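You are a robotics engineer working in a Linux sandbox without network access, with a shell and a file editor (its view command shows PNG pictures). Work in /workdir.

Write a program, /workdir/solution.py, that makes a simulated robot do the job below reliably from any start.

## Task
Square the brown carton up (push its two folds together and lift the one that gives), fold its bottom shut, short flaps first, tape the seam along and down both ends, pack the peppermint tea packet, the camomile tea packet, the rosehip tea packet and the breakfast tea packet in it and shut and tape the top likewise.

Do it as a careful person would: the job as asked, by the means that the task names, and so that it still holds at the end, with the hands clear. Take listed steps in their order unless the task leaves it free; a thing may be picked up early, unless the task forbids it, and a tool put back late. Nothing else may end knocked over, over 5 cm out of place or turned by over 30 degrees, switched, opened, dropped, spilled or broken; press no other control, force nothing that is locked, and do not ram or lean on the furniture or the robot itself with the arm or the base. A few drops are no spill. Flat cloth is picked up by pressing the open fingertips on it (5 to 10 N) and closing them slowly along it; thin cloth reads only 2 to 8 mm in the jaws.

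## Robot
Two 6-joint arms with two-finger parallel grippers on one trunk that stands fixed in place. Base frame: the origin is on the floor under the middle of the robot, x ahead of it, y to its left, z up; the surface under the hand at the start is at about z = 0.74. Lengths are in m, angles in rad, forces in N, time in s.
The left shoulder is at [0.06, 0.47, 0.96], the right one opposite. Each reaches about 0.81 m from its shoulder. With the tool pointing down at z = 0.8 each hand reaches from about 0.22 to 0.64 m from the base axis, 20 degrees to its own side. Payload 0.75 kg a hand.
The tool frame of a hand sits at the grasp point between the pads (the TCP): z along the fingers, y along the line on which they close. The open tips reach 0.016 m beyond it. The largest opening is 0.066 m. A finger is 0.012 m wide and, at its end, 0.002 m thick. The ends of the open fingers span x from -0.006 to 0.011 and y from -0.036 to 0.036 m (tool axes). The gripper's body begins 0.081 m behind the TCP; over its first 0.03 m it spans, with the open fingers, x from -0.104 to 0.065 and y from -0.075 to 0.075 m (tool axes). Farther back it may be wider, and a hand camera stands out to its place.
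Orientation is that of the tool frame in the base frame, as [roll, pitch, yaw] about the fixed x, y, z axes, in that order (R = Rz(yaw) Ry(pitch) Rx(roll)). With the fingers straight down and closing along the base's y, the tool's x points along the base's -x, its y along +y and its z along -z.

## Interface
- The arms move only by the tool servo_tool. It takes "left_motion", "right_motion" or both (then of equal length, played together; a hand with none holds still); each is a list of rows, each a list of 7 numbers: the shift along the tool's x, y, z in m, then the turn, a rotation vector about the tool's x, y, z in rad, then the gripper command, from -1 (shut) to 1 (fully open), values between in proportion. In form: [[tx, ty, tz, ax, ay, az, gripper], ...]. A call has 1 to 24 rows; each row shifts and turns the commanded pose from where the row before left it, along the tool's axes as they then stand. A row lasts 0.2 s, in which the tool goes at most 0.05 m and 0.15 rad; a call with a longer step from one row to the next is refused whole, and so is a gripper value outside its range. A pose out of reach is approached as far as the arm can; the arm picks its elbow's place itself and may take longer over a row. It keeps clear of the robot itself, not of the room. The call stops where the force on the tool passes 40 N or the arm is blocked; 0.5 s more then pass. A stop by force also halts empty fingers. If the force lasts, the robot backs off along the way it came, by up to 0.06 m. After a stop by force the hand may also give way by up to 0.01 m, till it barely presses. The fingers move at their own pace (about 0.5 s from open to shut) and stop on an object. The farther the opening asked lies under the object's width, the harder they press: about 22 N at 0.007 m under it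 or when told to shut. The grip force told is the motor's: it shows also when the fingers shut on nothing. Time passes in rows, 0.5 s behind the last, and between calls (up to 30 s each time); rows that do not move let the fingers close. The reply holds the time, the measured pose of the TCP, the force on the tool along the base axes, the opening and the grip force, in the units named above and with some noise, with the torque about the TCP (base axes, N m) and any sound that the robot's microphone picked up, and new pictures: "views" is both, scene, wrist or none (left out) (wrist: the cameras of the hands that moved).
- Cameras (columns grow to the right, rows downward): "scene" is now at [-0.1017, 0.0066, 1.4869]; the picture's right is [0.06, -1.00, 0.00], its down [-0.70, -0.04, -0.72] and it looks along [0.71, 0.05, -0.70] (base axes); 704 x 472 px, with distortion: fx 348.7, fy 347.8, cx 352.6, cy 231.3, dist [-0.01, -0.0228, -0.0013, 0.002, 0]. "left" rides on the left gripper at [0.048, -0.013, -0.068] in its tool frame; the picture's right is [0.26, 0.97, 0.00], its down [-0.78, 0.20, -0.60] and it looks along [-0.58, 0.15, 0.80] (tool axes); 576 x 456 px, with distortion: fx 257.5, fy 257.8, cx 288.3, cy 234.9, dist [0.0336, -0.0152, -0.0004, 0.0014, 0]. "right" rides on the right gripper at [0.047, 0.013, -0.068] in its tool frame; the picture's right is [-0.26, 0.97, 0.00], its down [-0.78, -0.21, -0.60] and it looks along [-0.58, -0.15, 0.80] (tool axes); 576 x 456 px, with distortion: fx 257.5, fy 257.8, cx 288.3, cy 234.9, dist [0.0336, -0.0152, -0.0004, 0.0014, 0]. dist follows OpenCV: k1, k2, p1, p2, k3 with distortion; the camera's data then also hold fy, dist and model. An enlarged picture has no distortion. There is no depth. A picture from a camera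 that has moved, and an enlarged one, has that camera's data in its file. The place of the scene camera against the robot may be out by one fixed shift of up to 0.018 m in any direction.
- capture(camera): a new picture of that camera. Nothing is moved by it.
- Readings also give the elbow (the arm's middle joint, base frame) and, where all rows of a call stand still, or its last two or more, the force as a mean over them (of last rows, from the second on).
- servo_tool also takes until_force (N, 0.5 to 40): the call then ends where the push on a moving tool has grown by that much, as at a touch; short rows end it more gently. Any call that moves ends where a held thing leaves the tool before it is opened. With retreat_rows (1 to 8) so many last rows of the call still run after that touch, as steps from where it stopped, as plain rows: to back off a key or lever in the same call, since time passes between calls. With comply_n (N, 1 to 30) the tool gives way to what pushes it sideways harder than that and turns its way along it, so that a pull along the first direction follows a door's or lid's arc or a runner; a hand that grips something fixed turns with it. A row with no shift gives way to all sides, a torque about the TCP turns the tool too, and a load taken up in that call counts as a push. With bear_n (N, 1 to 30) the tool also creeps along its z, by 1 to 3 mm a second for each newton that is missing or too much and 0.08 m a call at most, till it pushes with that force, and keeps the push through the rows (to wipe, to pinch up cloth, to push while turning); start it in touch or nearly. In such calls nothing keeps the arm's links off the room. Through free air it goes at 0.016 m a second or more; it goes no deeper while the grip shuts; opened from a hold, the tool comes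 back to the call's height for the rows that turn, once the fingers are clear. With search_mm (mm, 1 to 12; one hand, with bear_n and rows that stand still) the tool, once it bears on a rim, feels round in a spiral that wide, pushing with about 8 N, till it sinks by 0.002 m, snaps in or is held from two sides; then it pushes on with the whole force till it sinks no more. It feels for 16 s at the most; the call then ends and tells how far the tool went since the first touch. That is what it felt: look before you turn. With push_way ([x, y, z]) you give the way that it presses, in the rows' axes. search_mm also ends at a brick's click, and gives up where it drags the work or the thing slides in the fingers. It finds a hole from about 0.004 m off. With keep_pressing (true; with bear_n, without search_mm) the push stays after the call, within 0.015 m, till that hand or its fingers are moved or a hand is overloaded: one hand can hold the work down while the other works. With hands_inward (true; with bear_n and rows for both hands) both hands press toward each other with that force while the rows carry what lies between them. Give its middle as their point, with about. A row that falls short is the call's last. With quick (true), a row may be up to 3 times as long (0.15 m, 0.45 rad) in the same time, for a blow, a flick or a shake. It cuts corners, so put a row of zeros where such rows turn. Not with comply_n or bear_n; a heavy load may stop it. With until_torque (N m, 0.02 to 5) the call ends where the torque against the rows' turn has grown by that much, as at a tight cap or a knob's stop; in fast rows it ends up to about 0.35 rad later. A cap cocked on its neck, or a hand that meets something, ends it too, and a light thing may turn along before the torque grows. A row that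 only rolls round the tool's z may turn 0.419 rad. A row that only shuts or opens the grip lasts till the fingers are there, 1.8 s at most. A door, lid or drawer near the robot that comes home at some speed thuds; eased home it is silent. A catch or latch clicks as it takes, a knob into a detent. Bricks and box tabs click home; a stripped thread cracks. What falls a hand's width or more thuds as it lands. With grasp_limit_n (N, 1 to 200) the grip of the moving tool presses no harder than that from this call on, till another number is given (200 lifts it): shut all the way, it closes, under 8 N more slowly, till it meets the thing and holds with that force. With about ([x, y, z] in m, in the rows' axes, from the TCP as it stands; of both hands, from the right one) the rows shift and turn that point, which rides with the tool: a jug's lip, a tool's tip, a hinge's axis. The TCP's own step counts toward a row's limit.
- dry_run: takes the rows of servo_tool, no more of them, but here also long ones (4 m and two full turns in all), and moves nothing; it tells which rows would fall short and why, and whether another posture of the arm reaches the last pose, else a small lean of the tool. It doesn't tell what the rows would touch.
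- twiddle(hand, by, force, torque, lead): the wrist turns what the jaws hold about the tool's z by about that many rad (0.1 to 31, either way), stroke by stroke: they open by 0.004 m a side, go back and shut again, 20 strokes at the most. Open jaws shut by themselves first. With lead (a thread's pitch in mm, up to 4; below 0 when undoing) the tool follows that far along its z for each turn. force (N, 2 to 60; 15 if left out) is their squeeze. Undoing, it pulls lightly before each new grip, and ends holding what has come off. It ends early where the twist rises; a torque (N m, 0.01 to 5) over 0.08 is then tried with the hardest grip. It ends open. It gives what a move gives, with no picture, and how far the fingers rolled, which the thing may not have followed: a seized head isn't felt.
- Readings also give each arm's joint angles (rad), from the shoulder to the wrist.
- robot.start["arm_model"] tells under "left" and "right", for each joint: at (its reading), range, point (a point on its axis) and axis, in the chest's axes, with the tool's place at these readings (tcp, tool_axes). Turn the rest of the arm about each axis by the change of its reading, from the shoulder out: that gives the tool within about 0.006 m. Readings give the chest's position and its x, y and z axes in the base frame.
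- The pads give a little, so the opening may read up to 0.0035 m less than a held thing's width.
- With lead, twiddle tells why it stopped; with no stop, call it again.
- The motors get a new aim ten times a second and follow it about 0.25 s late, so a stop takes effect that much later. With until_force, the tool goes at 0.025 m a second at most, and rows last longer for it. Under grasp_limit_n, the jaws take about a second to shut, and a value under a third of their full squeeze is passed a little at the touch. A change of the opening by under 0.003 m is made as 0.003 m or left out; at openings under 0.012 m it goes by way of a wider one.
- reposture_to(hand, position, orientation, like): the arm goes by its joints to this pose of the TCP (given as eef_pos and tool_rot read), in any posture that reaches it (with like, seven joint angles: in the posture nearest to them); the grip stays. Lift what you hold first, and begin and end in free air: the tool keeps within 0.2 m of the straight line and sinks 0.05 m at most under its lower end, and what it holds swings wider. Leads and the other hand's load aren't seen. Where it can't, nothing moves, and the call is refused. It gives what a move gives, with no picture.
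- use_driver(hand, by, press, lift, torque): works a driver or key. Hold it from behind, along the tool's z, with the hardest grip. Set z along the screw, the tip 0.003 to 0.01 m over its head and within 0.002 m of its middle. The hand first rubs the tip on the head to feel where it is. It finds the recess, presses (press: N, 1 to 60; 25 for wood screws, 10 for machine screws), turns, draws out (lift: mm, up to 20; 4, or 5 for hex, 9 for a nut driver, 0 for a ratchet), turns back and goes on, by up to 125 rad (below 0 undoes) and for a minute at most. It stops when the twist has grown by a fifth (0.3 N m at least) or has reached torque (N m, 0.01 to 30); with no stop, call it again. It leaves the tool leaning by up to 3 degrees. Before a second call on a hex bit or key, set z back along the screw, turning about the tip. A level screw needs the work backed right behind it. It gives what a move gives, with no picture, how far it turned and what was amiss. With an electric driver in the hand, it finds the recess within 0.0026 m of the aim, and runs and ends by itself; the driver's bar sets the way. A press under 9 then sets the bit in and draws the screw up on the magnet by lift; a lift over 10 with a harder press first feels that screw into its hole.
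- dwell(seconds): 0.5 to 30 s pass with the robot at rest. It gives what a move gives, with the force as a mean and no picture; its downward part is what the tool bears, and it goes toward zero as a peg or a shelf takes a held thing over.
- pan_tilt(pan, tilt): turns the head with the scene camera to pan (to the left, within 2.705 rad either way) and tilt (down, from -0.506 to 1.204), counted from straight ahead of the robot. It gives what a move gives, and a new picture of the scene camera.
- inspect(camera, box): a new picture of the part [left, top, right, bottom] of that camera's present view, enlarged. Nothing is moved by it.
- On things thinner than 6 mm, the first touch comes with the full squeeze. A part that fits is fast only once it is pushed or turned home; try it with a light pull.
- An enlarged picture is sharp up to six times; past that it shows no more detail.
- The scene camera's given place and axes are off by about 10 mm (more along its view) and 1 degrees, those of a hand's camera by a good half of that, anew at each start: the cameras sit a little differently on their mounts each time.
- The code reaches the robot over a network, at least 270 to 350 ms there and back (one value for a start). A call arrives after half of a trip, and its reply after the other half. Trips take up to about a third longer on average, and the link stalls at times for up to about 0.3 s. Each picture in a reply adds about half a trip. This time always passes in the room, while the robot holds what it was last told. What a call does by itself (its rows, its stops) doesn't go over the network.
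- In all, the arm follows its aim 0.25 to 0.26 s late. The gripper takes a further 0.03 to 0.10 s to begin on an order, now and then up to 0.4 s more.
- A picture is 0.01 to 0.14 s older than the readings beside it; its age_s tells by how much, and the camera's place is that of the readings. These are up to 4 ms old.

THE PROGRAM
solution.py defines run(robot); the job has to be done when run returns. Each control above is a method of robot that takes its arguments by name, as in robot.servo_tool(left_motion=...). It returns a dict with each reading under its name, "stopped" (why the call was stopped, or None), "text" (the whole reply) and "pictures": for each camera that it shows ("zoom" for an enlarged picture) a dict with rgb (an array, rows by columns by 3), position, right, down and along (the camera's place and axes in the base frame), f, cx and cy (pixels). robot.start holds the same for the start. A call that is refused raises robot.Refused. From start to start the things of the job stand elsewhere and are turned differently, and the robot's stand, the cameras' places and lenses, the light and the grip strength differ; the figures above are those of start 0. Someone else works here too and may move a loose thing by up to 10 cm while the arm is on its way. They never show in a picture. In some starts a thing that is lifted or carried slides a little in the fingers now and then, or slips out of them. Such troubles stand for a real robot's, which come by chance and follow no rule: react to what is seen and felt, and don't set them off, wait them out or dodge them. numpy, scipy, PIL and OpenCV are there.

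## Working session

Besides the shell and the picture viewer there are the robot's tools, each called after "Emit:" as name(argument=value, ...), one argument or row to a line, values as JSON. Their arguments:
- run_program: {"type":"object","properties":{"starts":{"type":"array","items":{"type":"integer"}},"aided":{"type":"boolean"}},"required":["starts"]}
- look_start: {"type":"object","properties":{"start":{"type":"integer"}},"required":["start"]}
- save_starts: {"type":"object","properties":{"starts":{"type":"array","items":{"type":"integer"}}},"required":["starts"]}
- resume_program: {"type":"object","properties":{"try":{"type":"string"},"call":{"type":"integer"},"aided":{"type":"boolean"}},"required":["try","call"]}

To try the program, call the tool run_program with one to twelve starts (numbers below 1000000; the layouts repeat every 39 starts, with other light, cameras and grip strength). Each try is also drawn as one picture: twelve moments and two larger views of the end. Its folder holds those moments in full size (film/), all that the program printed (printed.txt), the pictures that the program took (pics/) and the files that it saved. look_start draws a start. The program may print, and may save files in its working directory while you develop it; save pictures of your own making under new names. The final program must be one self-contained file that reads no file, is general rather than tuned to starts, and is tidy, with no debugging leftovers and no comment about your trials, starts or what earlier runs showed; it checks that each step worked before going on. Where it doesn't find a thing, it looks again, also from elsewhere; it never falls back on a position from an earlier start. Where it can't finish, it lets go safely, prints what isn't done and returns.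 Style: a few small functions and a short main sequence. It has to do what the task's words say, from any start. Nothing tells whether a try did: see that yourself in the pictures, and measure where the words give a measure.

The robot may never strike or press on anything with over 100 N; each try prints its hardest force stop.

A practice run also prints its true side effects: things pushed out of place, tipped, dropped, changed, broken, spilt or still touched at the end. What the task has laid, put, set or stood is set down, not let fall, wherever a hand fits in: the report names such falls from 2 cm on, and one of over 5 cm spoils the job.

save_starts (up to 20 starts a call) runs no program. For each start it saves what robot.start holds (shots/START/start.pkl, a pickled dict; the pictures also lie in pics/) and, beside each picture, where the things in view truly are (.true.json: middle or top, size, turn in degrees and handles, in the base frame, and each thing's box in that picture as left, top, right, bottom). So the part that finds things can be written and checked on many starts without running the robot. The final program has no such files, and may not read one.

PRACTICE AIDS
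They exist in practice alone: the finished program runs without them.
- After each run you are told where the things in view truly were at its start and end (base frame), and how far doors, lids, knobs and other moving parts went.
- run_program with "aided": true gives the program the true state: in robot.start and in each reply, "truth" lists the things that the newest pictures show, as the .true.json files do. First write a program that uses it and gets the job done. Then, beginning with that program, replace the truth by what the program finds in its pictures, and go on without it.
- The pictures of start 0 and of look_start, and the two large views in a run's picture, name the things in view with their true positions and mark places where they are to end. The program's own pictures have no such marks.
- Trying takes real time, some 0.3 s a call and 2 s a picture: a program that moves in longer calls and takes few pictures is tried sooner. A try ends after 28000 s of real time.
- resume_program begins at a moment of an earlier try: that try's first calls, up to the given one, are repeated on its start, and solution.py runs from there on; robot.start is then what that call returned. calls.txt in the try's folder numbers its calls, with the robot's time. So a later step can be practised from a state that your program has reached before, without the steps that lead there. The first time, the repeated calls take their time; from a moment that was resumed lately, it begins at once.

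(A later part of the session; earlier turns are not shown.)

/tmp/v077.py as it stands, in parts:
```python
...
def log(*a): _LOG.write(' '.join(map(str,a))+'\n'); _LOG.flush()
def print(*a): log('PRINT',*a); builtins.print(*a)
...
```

Emit:
run_program(
  starts=[126,140,144,128,132],
  aided=true,
)

```text
start 126: the program ran to its end; ended at 1508 s after 559 calls; force stops 0; side effects: none; picture: runs/078_start126/film.png
truly, at the start (base frame, m): brown carton middle [0.331, -0.183, 0.742], turned -81.0 degrees; peppermint tea packet middle [0.372, 0.075, 0.759], turned 65.0 degrees; brown carton inside top [0.29, -0.189, 0.818], turned -81.0 degrees; camomile tea packet middle [0.338, 0.189, 0.759], turned -72.0 degrees; rosehip tea packet middle [0.528, -0.035, 0.759], turned -100.0 degrees; breakfast tea packet middle [0.521, 0.087, 0.759], turned -16.0 degrees; brown carton left wall middle [0.326, -0.148, 0.748], turned to 2.0 degrees (shut 90.0, open 0.0); brown carton back wall middle [0.354, -0.331, 0.751], turned to 178.0 degrees (shut 90.0, open 0.0); brown carton left top flap middle [0.408, -0.136, 0.748], turned to 0.0 degrees (shut 90.0, open 0.0); brown carton front top flap middle [0.417, -0.17, 0.742], turned to 0.0 degrees (shut 90.0, open 0.0); brown carton back top flap middle [0.439, -0.318, 0.751], turned to 0.0 degrees (shut 90.0, open 0.0); brown carton left bottom flap middle [0.245, -0.16, 0.748], turned to 0.0 degrees (shut 90.0, open 0.0); brown carton front bottom flap middle [0.246, -0.196, 0.742], turned to 0.0 degrees (shut 90.0, open 0.0); brown carton back bottom flap middle [0.268, -0.344, 0.751], turned to 0.0 degrees (shut 90.0, open 0.0); leaflet middle [0.694, -0.126, 0.873], turned -87.0 degrees
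truly, at the end (base frame, m): brown carton middle [0.422, -0.058, 0.864], turned 146.0 degrees; peppermint tea packet middle [0.356, 0.303, 0.759], turned -89.0 degrees; brown carton inside top [0.379, -0.122, 0.906], turned 146.0 degrees; camomile tea packet middle [0.338, 0.189, 0.759], turned -72.0 degrees; rosehip tea packet middle [0.432, 0.307, 0.759], turned 89.0 degrees; breakfast tea packet middle [0.28, 0.293, 0.759], turned 90.0 degrees; red tape gun middle [0.475, -0.594, 0.769], turned -9.0 degrees; brown carton back wall middle [0.331, -0.182, 0.864], turned to 92.5 degrees (shut 90.0, open 0.0); brown carton back bottom flap middle [0.352, -0.15, 0.912], turned to 89.9 degrees (shut 90.0, open 0.0); brown carton left bottom flap middle [0.438, -0.16, 0.908], turned to 89.7 degrees (shut 90.0, open 0.0)
truly, parts that move: brown carton left wall turns from 90 (shut) to 0 (open) degrees: 2 at the start, 2 to 135 on the way, 87.5 at the end; brown carton back wall turns from 90 (shut) to 0 (open) degrees: 178 at the start, 45 to 178 on the way, 92.5 at the end; brown carton left top flap turns from 90 (shut) to 0 (open) degrees: 0 at the start, 0 to 0.1 on the way, 0.1 at the end; brown carton front top flap turns from 90 (shut) to 0 (open) degrees: 0 at the start, -0.6 to 3.4 on the way, 1.5 at the end; brown carton back top flap turns from 90 (shut) to 0 (open) degrees: 0 at the start, -2.2 to 3.4 on the way, 1.3 at the end; brown carton left bottom flap turns from 90 (shut) to 0 (open) degrees: 0 at the start, 0 to 102.3 on the way, 89.7 at the end; brown carton front bottom flap turns from 90 (shut) to 0 (open) degrees: 0 at the start, -1.5 to 90.6 on the way, 89.3 at the end; brown carton back bottom flap turns from 90 (shut) to 0 (open) degrees: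 0 at the start, -1.5 to 90.3 on the way, 89.9 at the end
lay ready: the peppermint tea has been moved
begin strip: the tape does not run off the roll

start 140: the program ran to its end; ended at 1351 s after 517 calls; force stops 0; side effects: none; picture: runs/078_start140/film.png
truly, at the start (base frame, m): brown carton middle [0.38, -0.156, 0.742], turned -88.0 degrees; peppermint tea packet middle [0.597, -0.042, 0.759], turned -92.0 degrees; brown carton inside top [0.338, -0.158, 0.818], turned -88.0 degrees; camomile tea packet middle [0.344, 0.179, 0.759], turned -56.0 degrees; rosehip tea packet middle [0.45, 0.041, 0.759], turned 117.0 degrees; breakfast tea packet middle [0.572, 0.087, 0.759], turned 170.0 degrees; brown carton left bottom flap middle [0.297, -0.124, 0.748], turned to 0.0 degrees (shut 90.0, open 0.0); brown carton left wall middle [0.379, -0.121, 0.748], turned to 2.0 degrees (shut 90.0, open 0.0); brown carton front bottom flap middle [0.294, -0.159, 0.742], turned to 0.0 degrees (shut 90.0, open 0.0); brown carton left top flap middle [0.462, -0.119, 0.748], turned to 0.0 degrees (shut 90.0, open 0.0); brown carton front top flap middle [0.466, -0.154, 0.742], turned to 0.0 degrees (shut 90.0, open 0.0); brown carton back bottom flap middle [0.298, -0.309, 0.751], turned to 0.0 degrees (shut 90.0, open 0.0); brown carton back wall middle [0.385, -0.306, 0.751], turned to 178.0 degrees (shut 90.0, open 0.0); brown carton back top flap middle [0.471, -0.304, 0.751], turned to 0.0 degrees (shut 90.0, open 0.0)
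truly, at the end (base frame, m): brown carton middle [0.417, -0.041, 0.864], turned 149.0 degrees; peppermint tea packet middle [0.444, 0.353, 0.759], turned -90.0 degrees; brown carton inside top [0.378, -0.106, 0.906], turned 149.0 degrees; camomile tea packet middle [0.293, 0.291, 0.759], turned 90.0 degrees; rosehip tea packet middle [0.37, 0.321, 0.759], turned -93.0 degrees; breakfast tea packet middle [0.294, 0.172, 0.759], turned -90.0 degrees; brown carton back wall middle [0.333, -0.169, 0.864], turned to 92.4 degrees (shut 90.0, open 0.0); brown carton back bottom flap middle [0.353, -0.136, 0.912], turned to 90.0 degrees (shut 90.0, open 0.0)
truly, parts that move: brown carton left bottom flap turns from 90 (shut) to 0 (open) degrees: 0 at the start, 0 to 105.1 on the way, 89.7 at the end; brown carton left wall turns from 90 (shut) to 0 (open) degrees: 2 at the start, 2 to 135 on the way, 87.6 at the end; brown carton front bottom flap turns from 90 (shut) to 0 (open) degrees: 0 at the start, -1.5 to 90.7 on the way, 89.5 at the end; brown carton left top flap turns from 90 (shut) to 0 (open) degrees: 0 at the start, 0 to 0 on the way, 0 at the end; brown carton front top flap turns from 90 (shut) to 0 (open) degrees: 0 at the start, -1.7 to 2 on the way, -0.1 at the end; brown carton back bottom flap turns from 90 (shut) to 0 (open) degrees: 0 at the start, -1.5 to 90.3 on the way, 90 at the end; brown carton back wall turns from 90 (shut) to 0 (open) degrees: 178 at the start, 45 to 178 on the way, 92.4 at the end; brown carton back top flap turns from 90 (shut) to 0 (open) degrees: 0 at the start, -0.5 to 2.9 on the way, 1.3 at the end
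lay ready: the rosehip tea has been moved
begin strip: a move was stopped: stopped in row 5 (right hand): the held thing left the tool; the commanded pose is now the measured one

start 144: the program ran to its end; ended at 1277 s after 467 calls; force stops 0; side effects: none; picture: runs/078_start144/film.png
truly, at the start (base frame, m): brown carton middle [0.478, -0.17, 0.742], turned -94.0 degrees; peppermint tea packet middle [0.409, 0.013, 0.759], turned -56.0 degrees; brown carton inside top [0.436, -0.168, 0.818], turned -94.0 degrees; camomile tea packet middle [0.387, 0.124, 0.759], turned -110.0 degrees; rosehip tea packet middle [0.516, 0.024, 0.759], turned -147.0 degrees; breakfast tea packet middle [0.526, 0.17, 0.759], turned 150.0 degrees; brown carton left bottom flap middle [0.398, -0.13, 0.748], turned to 0.0 degrees (shut 90.0, open 0.0); brown carton front bottom flap middle [0.392, -0.165, 0.742], turned to 0.0 degrees (shut 90.0, open 0.0); brown carton back bottom flap middle [0.383, -0.315, 0.751], turned to 0.0 degrees (shut 90.0, open 0.0); brown carton left wall middle [0.48, -0.135, 0.748], turned to 2.0 degrees (shut 90.0, open 0.0); brown carton back wall middle [0.469, -0.32, 0.751], turned to 178.0 degrees (shut 90.0, open 0.0); brown carton left top flap middle [0.563, -0.14, 0.748], turned to 0.0 degrees (shut 90.0, open 0.0); brown carton front top flap middle [0.564, -0.176, 0.742], turned to 0.0 degrees (shut 90.0, open 0.0); brown carton back top flap middle [0.555, -0.325, 0.751], turned to 0.0 degrees (shut 90.0, open 0.0); leaflet middle [0.738, -0.086, 0.873], turned -103.0 degrees
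truly, at the end (base frame, m): brown carton middle [0.421, -0.049, 0.864], turned 150.0 degrees; peppermint tea packet middle [0.437, 0.297, 0.759], turned 91.0 degrees; brown carton inside top [0.383, -0.116, 0.906], turned 150.0 degrees; camomile tea packet middle [0.289, 0.265, 0.759], turned 91.0 degrees; rosehip tea packet middle [0.364, 0.293, 0.759], turned 93.0 degrees; breakfast tea packet middle [0.526, 0.17, 0.759], turned 150.0 degrees; red tape gun middle [0.482, -0.498, 0.769], turned 16.0 degrees; brown carton back wall middle [0.339, -0.179, 0.864], turned to 92.5 degrees (shut 90.0, open 0.0); brown carton back bottom flap middle [0.358, -0.146, 0.912], turned to 90.0 degrees (shut 90.0, open 0.0)
truly, parts that move: brown carton left bottom flap turns from 90 (shut) to 0 (open) degrees: 0 at the start, 0 to 102.8 on the way, 89.7 at the end; brown carton front bottom flap turns from 90 (shut) to 0 (open) degrees: 0 at the start, -1.5 to 90.6 on the way, 89 at the end; brown carton back bottom flap turns from 90 (shut) to 0 (open) degrees: 0 at the start, -1.5 to 90.3 on the way, 90 at the end; brown carton left wall turns from 90 (shut) to 0 (open) degrees: 2 at the start, 2 to 135 on the way, 87.5 at the end; brown carton back wall turns from 90 (shut) to 0 (open) degrees: 178 at the start, 45 to 178 on the way, 92.5 at the end; brown carton left top flap turns from 90 (shut) to 0 (open) degrees: 0 at the start, 0 to 0 on the way, 0 at the end; brown carton front top flap turns from 90 (shut) to 0 (open) degrees: 0 at the start, -2 to 1.1 on the way, 0.2 at the end; brown carton back top flap turns from 90 (shut) to 0 (open) degrees: 0 at the start, 0 to 3.1 on the way, 1.3 at the end

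start 128: the program ran to its end; ended at 1442 s after 540 calls; force stops 0; side effects: none; picture: runs/078_start128/film.png
truly, at the start (base frame, m): brown carton middle [0.412, 0.011, 0.742], turned -108.0 degrees; peppermint tea packet middle [0.383, 0.338, 0.759], turned 164.0 degrees; brown carton inside top [0.372, 0.025, 0.818], turned -108.0 degrees; camomile tea packet middle [0.378, 0.232, 0.759], turned 153.0 degrees; rosehip tea packet middle [0.248, 0.301, 0.759], turned 78.0 degrees; breakfast tea packet middle [0.536, 0.202, 0.759], turned 42.0 degrees; brown carton front bottom flap middle [0.33, 0.038, 0.742], turned to 0.0 degrees (shut 90.0, open 0.0); brown carton back bottom flap middle [0.284, -0.104, 0.751], turned to 0.0 degrees (shut 90.0, open 0.0); brown carton back wall middle [0.366, -0.131, 0.751], turned to 178.0 degrees (shut 90.0, open 0.0); brown carton left bottom flap middle [0.345, 0.07, 0.748], turned to 0.0 degrees (shut 90.0, open 0.0); brown carton left wall middle [0.423, 0.045, 0.748], turned to 2.0 degrees (shut 90.0, open 0.0); brown carton front top flap middle [0.494, -0.015, 0.742], turned to 0.0 degrees (shut 90.0, open 0.0); brown carton back top flap middle [0.448, -0.158, 0.751], turned to 0.0 degrees (shut 90.0, open 0.0); brown carton left top flap middle [0.501, 0.019, 0.748], turned to 0.0 degrees (shut 90.0, open 0.0); leaflet middle [0.721, -0.006, 0.873], turned -97.0 degrees
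truly, at the end (base frame, m): brown carton middle [0.418, -0.042, 0.864], turned 150.0 degrees; peppermint tea packet middle [0.397, 0.39, 0.759], turned -91.0 degrees; brown carton inside top [0.379, -0.108, 0.906], turned 150.0 degrees; camomile tea packet middle [0.492, 0.311, 0.759], turned 178.0 degrees; rosehip tea packet middle [0.473, 0.402, 0.759], turned -90.0 degrees; breakfast tea packet middle [0.31, 0.297, 0.759], turned -89.0 degrees; brown carton back wall middle [0.335, -0.172, 0.864], turned to 92.4 degrees (shut 90.0, open 0.0); brown carton back bottom flap middle [0.355, -0.139, 0.912], turned to 90.0 degrees (shut 90.0, open 0.0); red tape gun middle [0.529, -0.362, 0.769], turned 25.0 degrees
truly, parts that move: brown carton front bottom flap turns from 90 (shut) to 0 (open) degrees: 0 at the start, -1.5 to 90.7 on the way, 89.3 at the end; brown carton back bottom flap turns from 90 (shut) to 0 (open) degrees: 0 at the start, -1.5 to 90.3 on the way, 90 at the end; brown carton back wall turns from 90 (shut) to 0 (open) degrees: 178 at the start, 45 to 178 on the way, 92.4 at the end; brown carton left bottom flap turns from 90 (shut) to 0 (open) degrees: 0 at the start, 0 to 105.1 on the way, 89.7 at the end; brown carton left wall turns from 90 (shut) to 0 (open) degrees: 2 at the start, 2 to 135 on the way, 87.6 at the end; brown carton front top flap turns from 90 (shut) to 0 (open) degrees: 0 at the start, -2.6 to 1.2 on the way, 0.2 at the end; brown carton back top flap turns from 90 (shut) to 0 (open) degrees: 0 at the start, -0.2 to 2.9 on the way, 1.3 at the end; brown carton left top flap turns from 90 (shut) to 0 (open) degrees: 0 at the start, 0 to 0 on the way, 0 at the end
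lay ready: the rosehip tea has been moved
begin strip: the tape does not run off the roll

start 132: the program ran to its end; ended at 1267 s after 479 calls; force stops 0; side effects: none; picture: runs/078_start132/film.png
truly, at the start (base frame, m): brown carton middle [0.345, -0.204, 0.742], turned -91.0 degrees; peppermint tea packet middle [0.286, 0.254, 0.759], turned -119.0 degrees; brown carton inside top [0.303, -0.203, 0.818], turned -91.0 degrees; camomile tea packet middle [0.251, 0.095, 0.759], turned -64.0 degrees; rosehip tea packet middle [0.376, 0.043, 0.759], turned 96.0 degrees; breakfast tea packet middle [0.397, 0.17, 0.759], turned 123.0 degrees; brown carton left bottom flap middle [0.264, -0.167, 0.748], turned to 0.0 degrees (shut 90.0, open 0.0); brown carton left wall middle [0.346, -0.169, 0.748], turned to 2.0 degrees (shut 90.0, open 0.0); brown carton front bottom flap middle [0.259, -0.202, 0.742], turned to 0.0 degrees (shut 90.0, open 0.0); brown carton left top flap middle [0.429, -0.171, 0.748], turned to 0.0 degrees (shut 90.0, open 0.0); brown carton front top flap middle [0.432, -0.206, 0.742], turned to 0.0 degrees (shut 90.0, open 0.0); brown carton back bottom flap middle [0.256, -0.352, 0.751], turned to 0.0 degrees (shut 90.0, open 0.0); brown carton back wall middle [0.342, -0.354, 0.751], turned to 178.0 degrees (shut 90.0, open 0.0); brown carton back top flap middle [0.428, -0.356, 0.751], turned to 0.0 degrees (shut 90.0, open 0.0); leaflet middle [0.643, -0.143, 0.873], turned -82.0 degrees
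truly, at the end (base frame, m): brown carton middle [0.415, -0.048, 0.864], turned 151.0 degrees; peppermint tea packet middle [0.286, 0.254, 0.759], turned -119.0 degrees; brown carton inside top [0.378, -0.115, 0.906], turned 151.0 degrees; camomile tea packet middle [0.468, 0.313, 0.759], turned 90.0 degrees; rosehip tea packet middle [0.468, 0.196, 0.759], turned 89.0 degrees; breakfast tea packet middle [0.392, 0.28, 0.759], turned -89.0 degrees; red tape gun middle [0.468, -0.541, 0.769], turned 31.0 degrees; brown carton back wall middle [0.335, -0.179, 0.864], turned to 92.4 degrees (shut 90.0, open 0.0); brown carton back bottom flap middle [0.354, -0.146, 0.912], turned to 90.0 degrees (shut 90.0, open 0.0)
truly, parts that move: brown carton left bottom flap turns from 90 (shut) to 0 (open) degrees: 0 at the start, 0 to 103 on the way, 89.7 at the end; brown carton left wall turns from 90 (shut) to 0 (open) degrees: 2 at the start, 2 to 135 on the way, 87.6 at the end; brown carton front bottom flap turns from 90 (shut) to 0 (open) degrees: 0 at the start, -1.5 to 90.6 on the way, 88.8 at the end; brown carton left top flap turns from 90 (shut) to 0 (open) degrees: 0 at the start, 0 to 0 on the way, 0 at the end; brown carton front top flap turns from 90 (shut) to 0 (open) degrees: 0 at the start, -2.7 to 2.6 on the way, 0.2 at the end; brown carton back bottom flap turns from 90 (shut) to 0 (open) degrees: 0 at the start, -1.5 to 90.3 on the way, 90 at the end; brown carton back wall turns from 90 (shut) to 0 (open) degrees: 178 at the start, 45 to 178 on the way, 92.4 at the end; brown carton back top flap turns from 90 (shut) to 0 (open) degrees: 0 at the start, 0 to 3.8 on the way, 1.2 at the end
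```

```bash
cd /workdir; cat > tools/xv.py <<'P'
import glob,re,sys,collections
R=collections.defaultdict(list)
for f in sorted(glob.glob(f'/workdir/runs/{sys.argv[1]}*/log.txt')):
    h=''
    for l in open(f):
        if l.startswith('VAR '): v=l[4:].strip(); R[v].append(f[-11:-8])
        if l.startswith('VARFAIL'): R[v][-1]+=l[7:50].rstrip()
        if m:=re.search(r"heard: ([a-z, ]+)",l): h+=''.join(w[0] for w in m[1].split(', '))
        if l.startswith('ROLLED'):
            m=re.search(r'\) \((-?\d+),(-?\d+),(-?\d+) lead(\S+) in(\S+) w(\S+)\)',l)
            if '(0.145' in l: R[v][-1]+=f" [{m[2]} L{m[4]}]" if m else ' ?'
            if '(0.1245' in l: R[v][-1]+=f" {m[2]},{m[3]} L{m[4]} i{m[5]} {h.upper() or '-'};" if m else ' ?'+h
            h=''
for v in R: print(v); print('\n'.join(' '+x.replace('-0','0') for x in R[v]))
P
python3 tools/xv.py 078
```

```text
(0, 0, 2.5)
 126 [-72 L-8] -70,-12 L-7 i0,-2,0 -; -69,-43 L-6 i1,-1,0 -; the left hand is not where it was sent
 128 [3 L-1] -6,-24 L3 i3,-4,-3 -; -7,-60 L4 i4,-4,-5 -;
 132 [2 L-3] 1,-20 L-3 i1,2,-2 R; -7,-55 L0 i2,-1,-4 R;
 140 [3 L-1] 1,-22 L0 i2,-2,-3 R; -1,-55 L1 i2,-2,-4 R;
 144 [-7 L-4] -13,-24 L-1 i2,0,-4 -; -21,-61 L2 i5,-3,-6 -;
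(8, -0.007, 2.5)
 126 [-2 L4] -13,-21 L6 i3,-3,-3 -; -22,-61 L11 i6,-6,-6 -;
 128 [2 L3] -6,-26 L5 i2,-2,-4 -; -16,-64 L11 i6,-6,-6 -;
 132 [-1 L1] -11,-19 L3 i0,1,-2 R; -12,-56 L4 i1,0,-3 R;
 140 [11 L3] 4,-24 L2 i0,0,-4 R; 5,-60 L3 i1,0,-6 R;
 144 [0 L2] -10,-18 L2 i0,-1,-2 R; -19,-57 L7 i3,-4,-4 -;
(8, -0.015, 2.5)
 126 [-3 L3] -28,-26 L9 i4,-5,-4 -; -35,-63 L13 i6,-8,-6 -;
 128 [11 L3] -7,-24 L3 i1,-1,-4 -; -5,-60 L3 i0,0,-6 R;
 132 [0 L1] -19,-17 L2 i1,1,-1 -; -17,-54 L3 i0,1,-3 -;
 140 [2 L3] -22,-30 L7 i4,-4,-5 -; -32,-69 L14 i9,-8,-7 -;
 144 [4 L3] -13,-18 L3 i0,0,-2 R; -23,-56 L7 i2,-4,-4 -;
(4, -0.004, 2.5)
 126 [-2 L2] -9,-23 L4 i3,-3,-4 -; -19,-65 L10 i7,-7,-7 -;
 128 [7 L2] -1,-23 L2 i1,-2,-4 -; -3,-58 L3 i1,-2,-5 -;
 132 [0 L0] -7,-17 L2 i0,1,-1 R; -6,-51 L2 i0,1,-1 R;
 140 [3 L1] -4,-24 L2 i1,-2,-4 R; -6,-60 L4 i2,-2,-6 R;
 144 [4 L1] -6,-19 L3 i1,-2,-2 R; -8,-55 L4 i1,-3,-4 R;
(0, 0.008, 2.5)
 126 [0 L-1] 1,-21 L3 i3,-4,-4 -; -3,-59 L6 i6,-5,-6 -;
 128 [12 L-2] 18,-33 L-2 i0,0,-5 -; 15,-69 L1 i4,-2,-7 -;
 132 [2 L-3] 8,-17 L-2 i0,1,-1 R; 5,-53 L0 i1,0,-3 R;
 140 [3 L0] 10,-23 L0 i1,-1,-3 R; 7,-57 L1 i1,-2,-4 R;
 144 [0 L-1] 6,-20 L0 i1,-2,-2 R; 3,-55 L2 i2,-3,-3 R;
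(12, -0.01, 2.5)
 126 [-2 L5] -28,-29 L13 i5,-8,-5 -; -34,-65 L17 i7,-10,-7 -;
 128 [7 L5] -7,-23 L7 i0,-2,-3 -; -7,-60 L7 i1,-2,-5 R;
 132 [8 L1] -7,-15 L2 i0,3,-1 R; -6,-53 L4 i1,2,-3 R;
 140 [1 L5] -12,-22 L6 i1,-2,-3 R; -14,-59 L7 i2,-3,-4 R;
 144 [0 L5] -12,-20 L5 i0,-1,-2 R; -25,-61 L12 i4,-6,-5 -;
(-5, 0.01, 2.5)
 126 [0 L-4] 9,-25 L-2 i2,-1,-5 -; 5,-62 L0 i4,-3,-7 -;
 128 [8 L-3] 18,-29 L-4 i1,0,-5 -; 18,-66 L-3 i1,-1,-6 -;
 132 [2 L-5] 10,-18 L-5 i0,1,-1 R; 10,-53 L-5 i0,1,-2 R;
 140 [3 L-2] 13,-22 L-3 i1,-1,-3 R; 11,-58 L-1 i2,-2,-5 R;
 144 [2 L-4] 13,-21 L-4 i0,0,-3 R; 9,-56 L-2 i1,-1,-4 R;
```

```bash
cd /workdir && wc -l src/*.py && diff -r src backup/src_077 && echo same
```

```text
  230 src/a_base.py
  143 src/b_rig.py
  264 src/c_vision.py
  189 src/d_things.py
  674 src/e_steps.py
 1500 total
same
```

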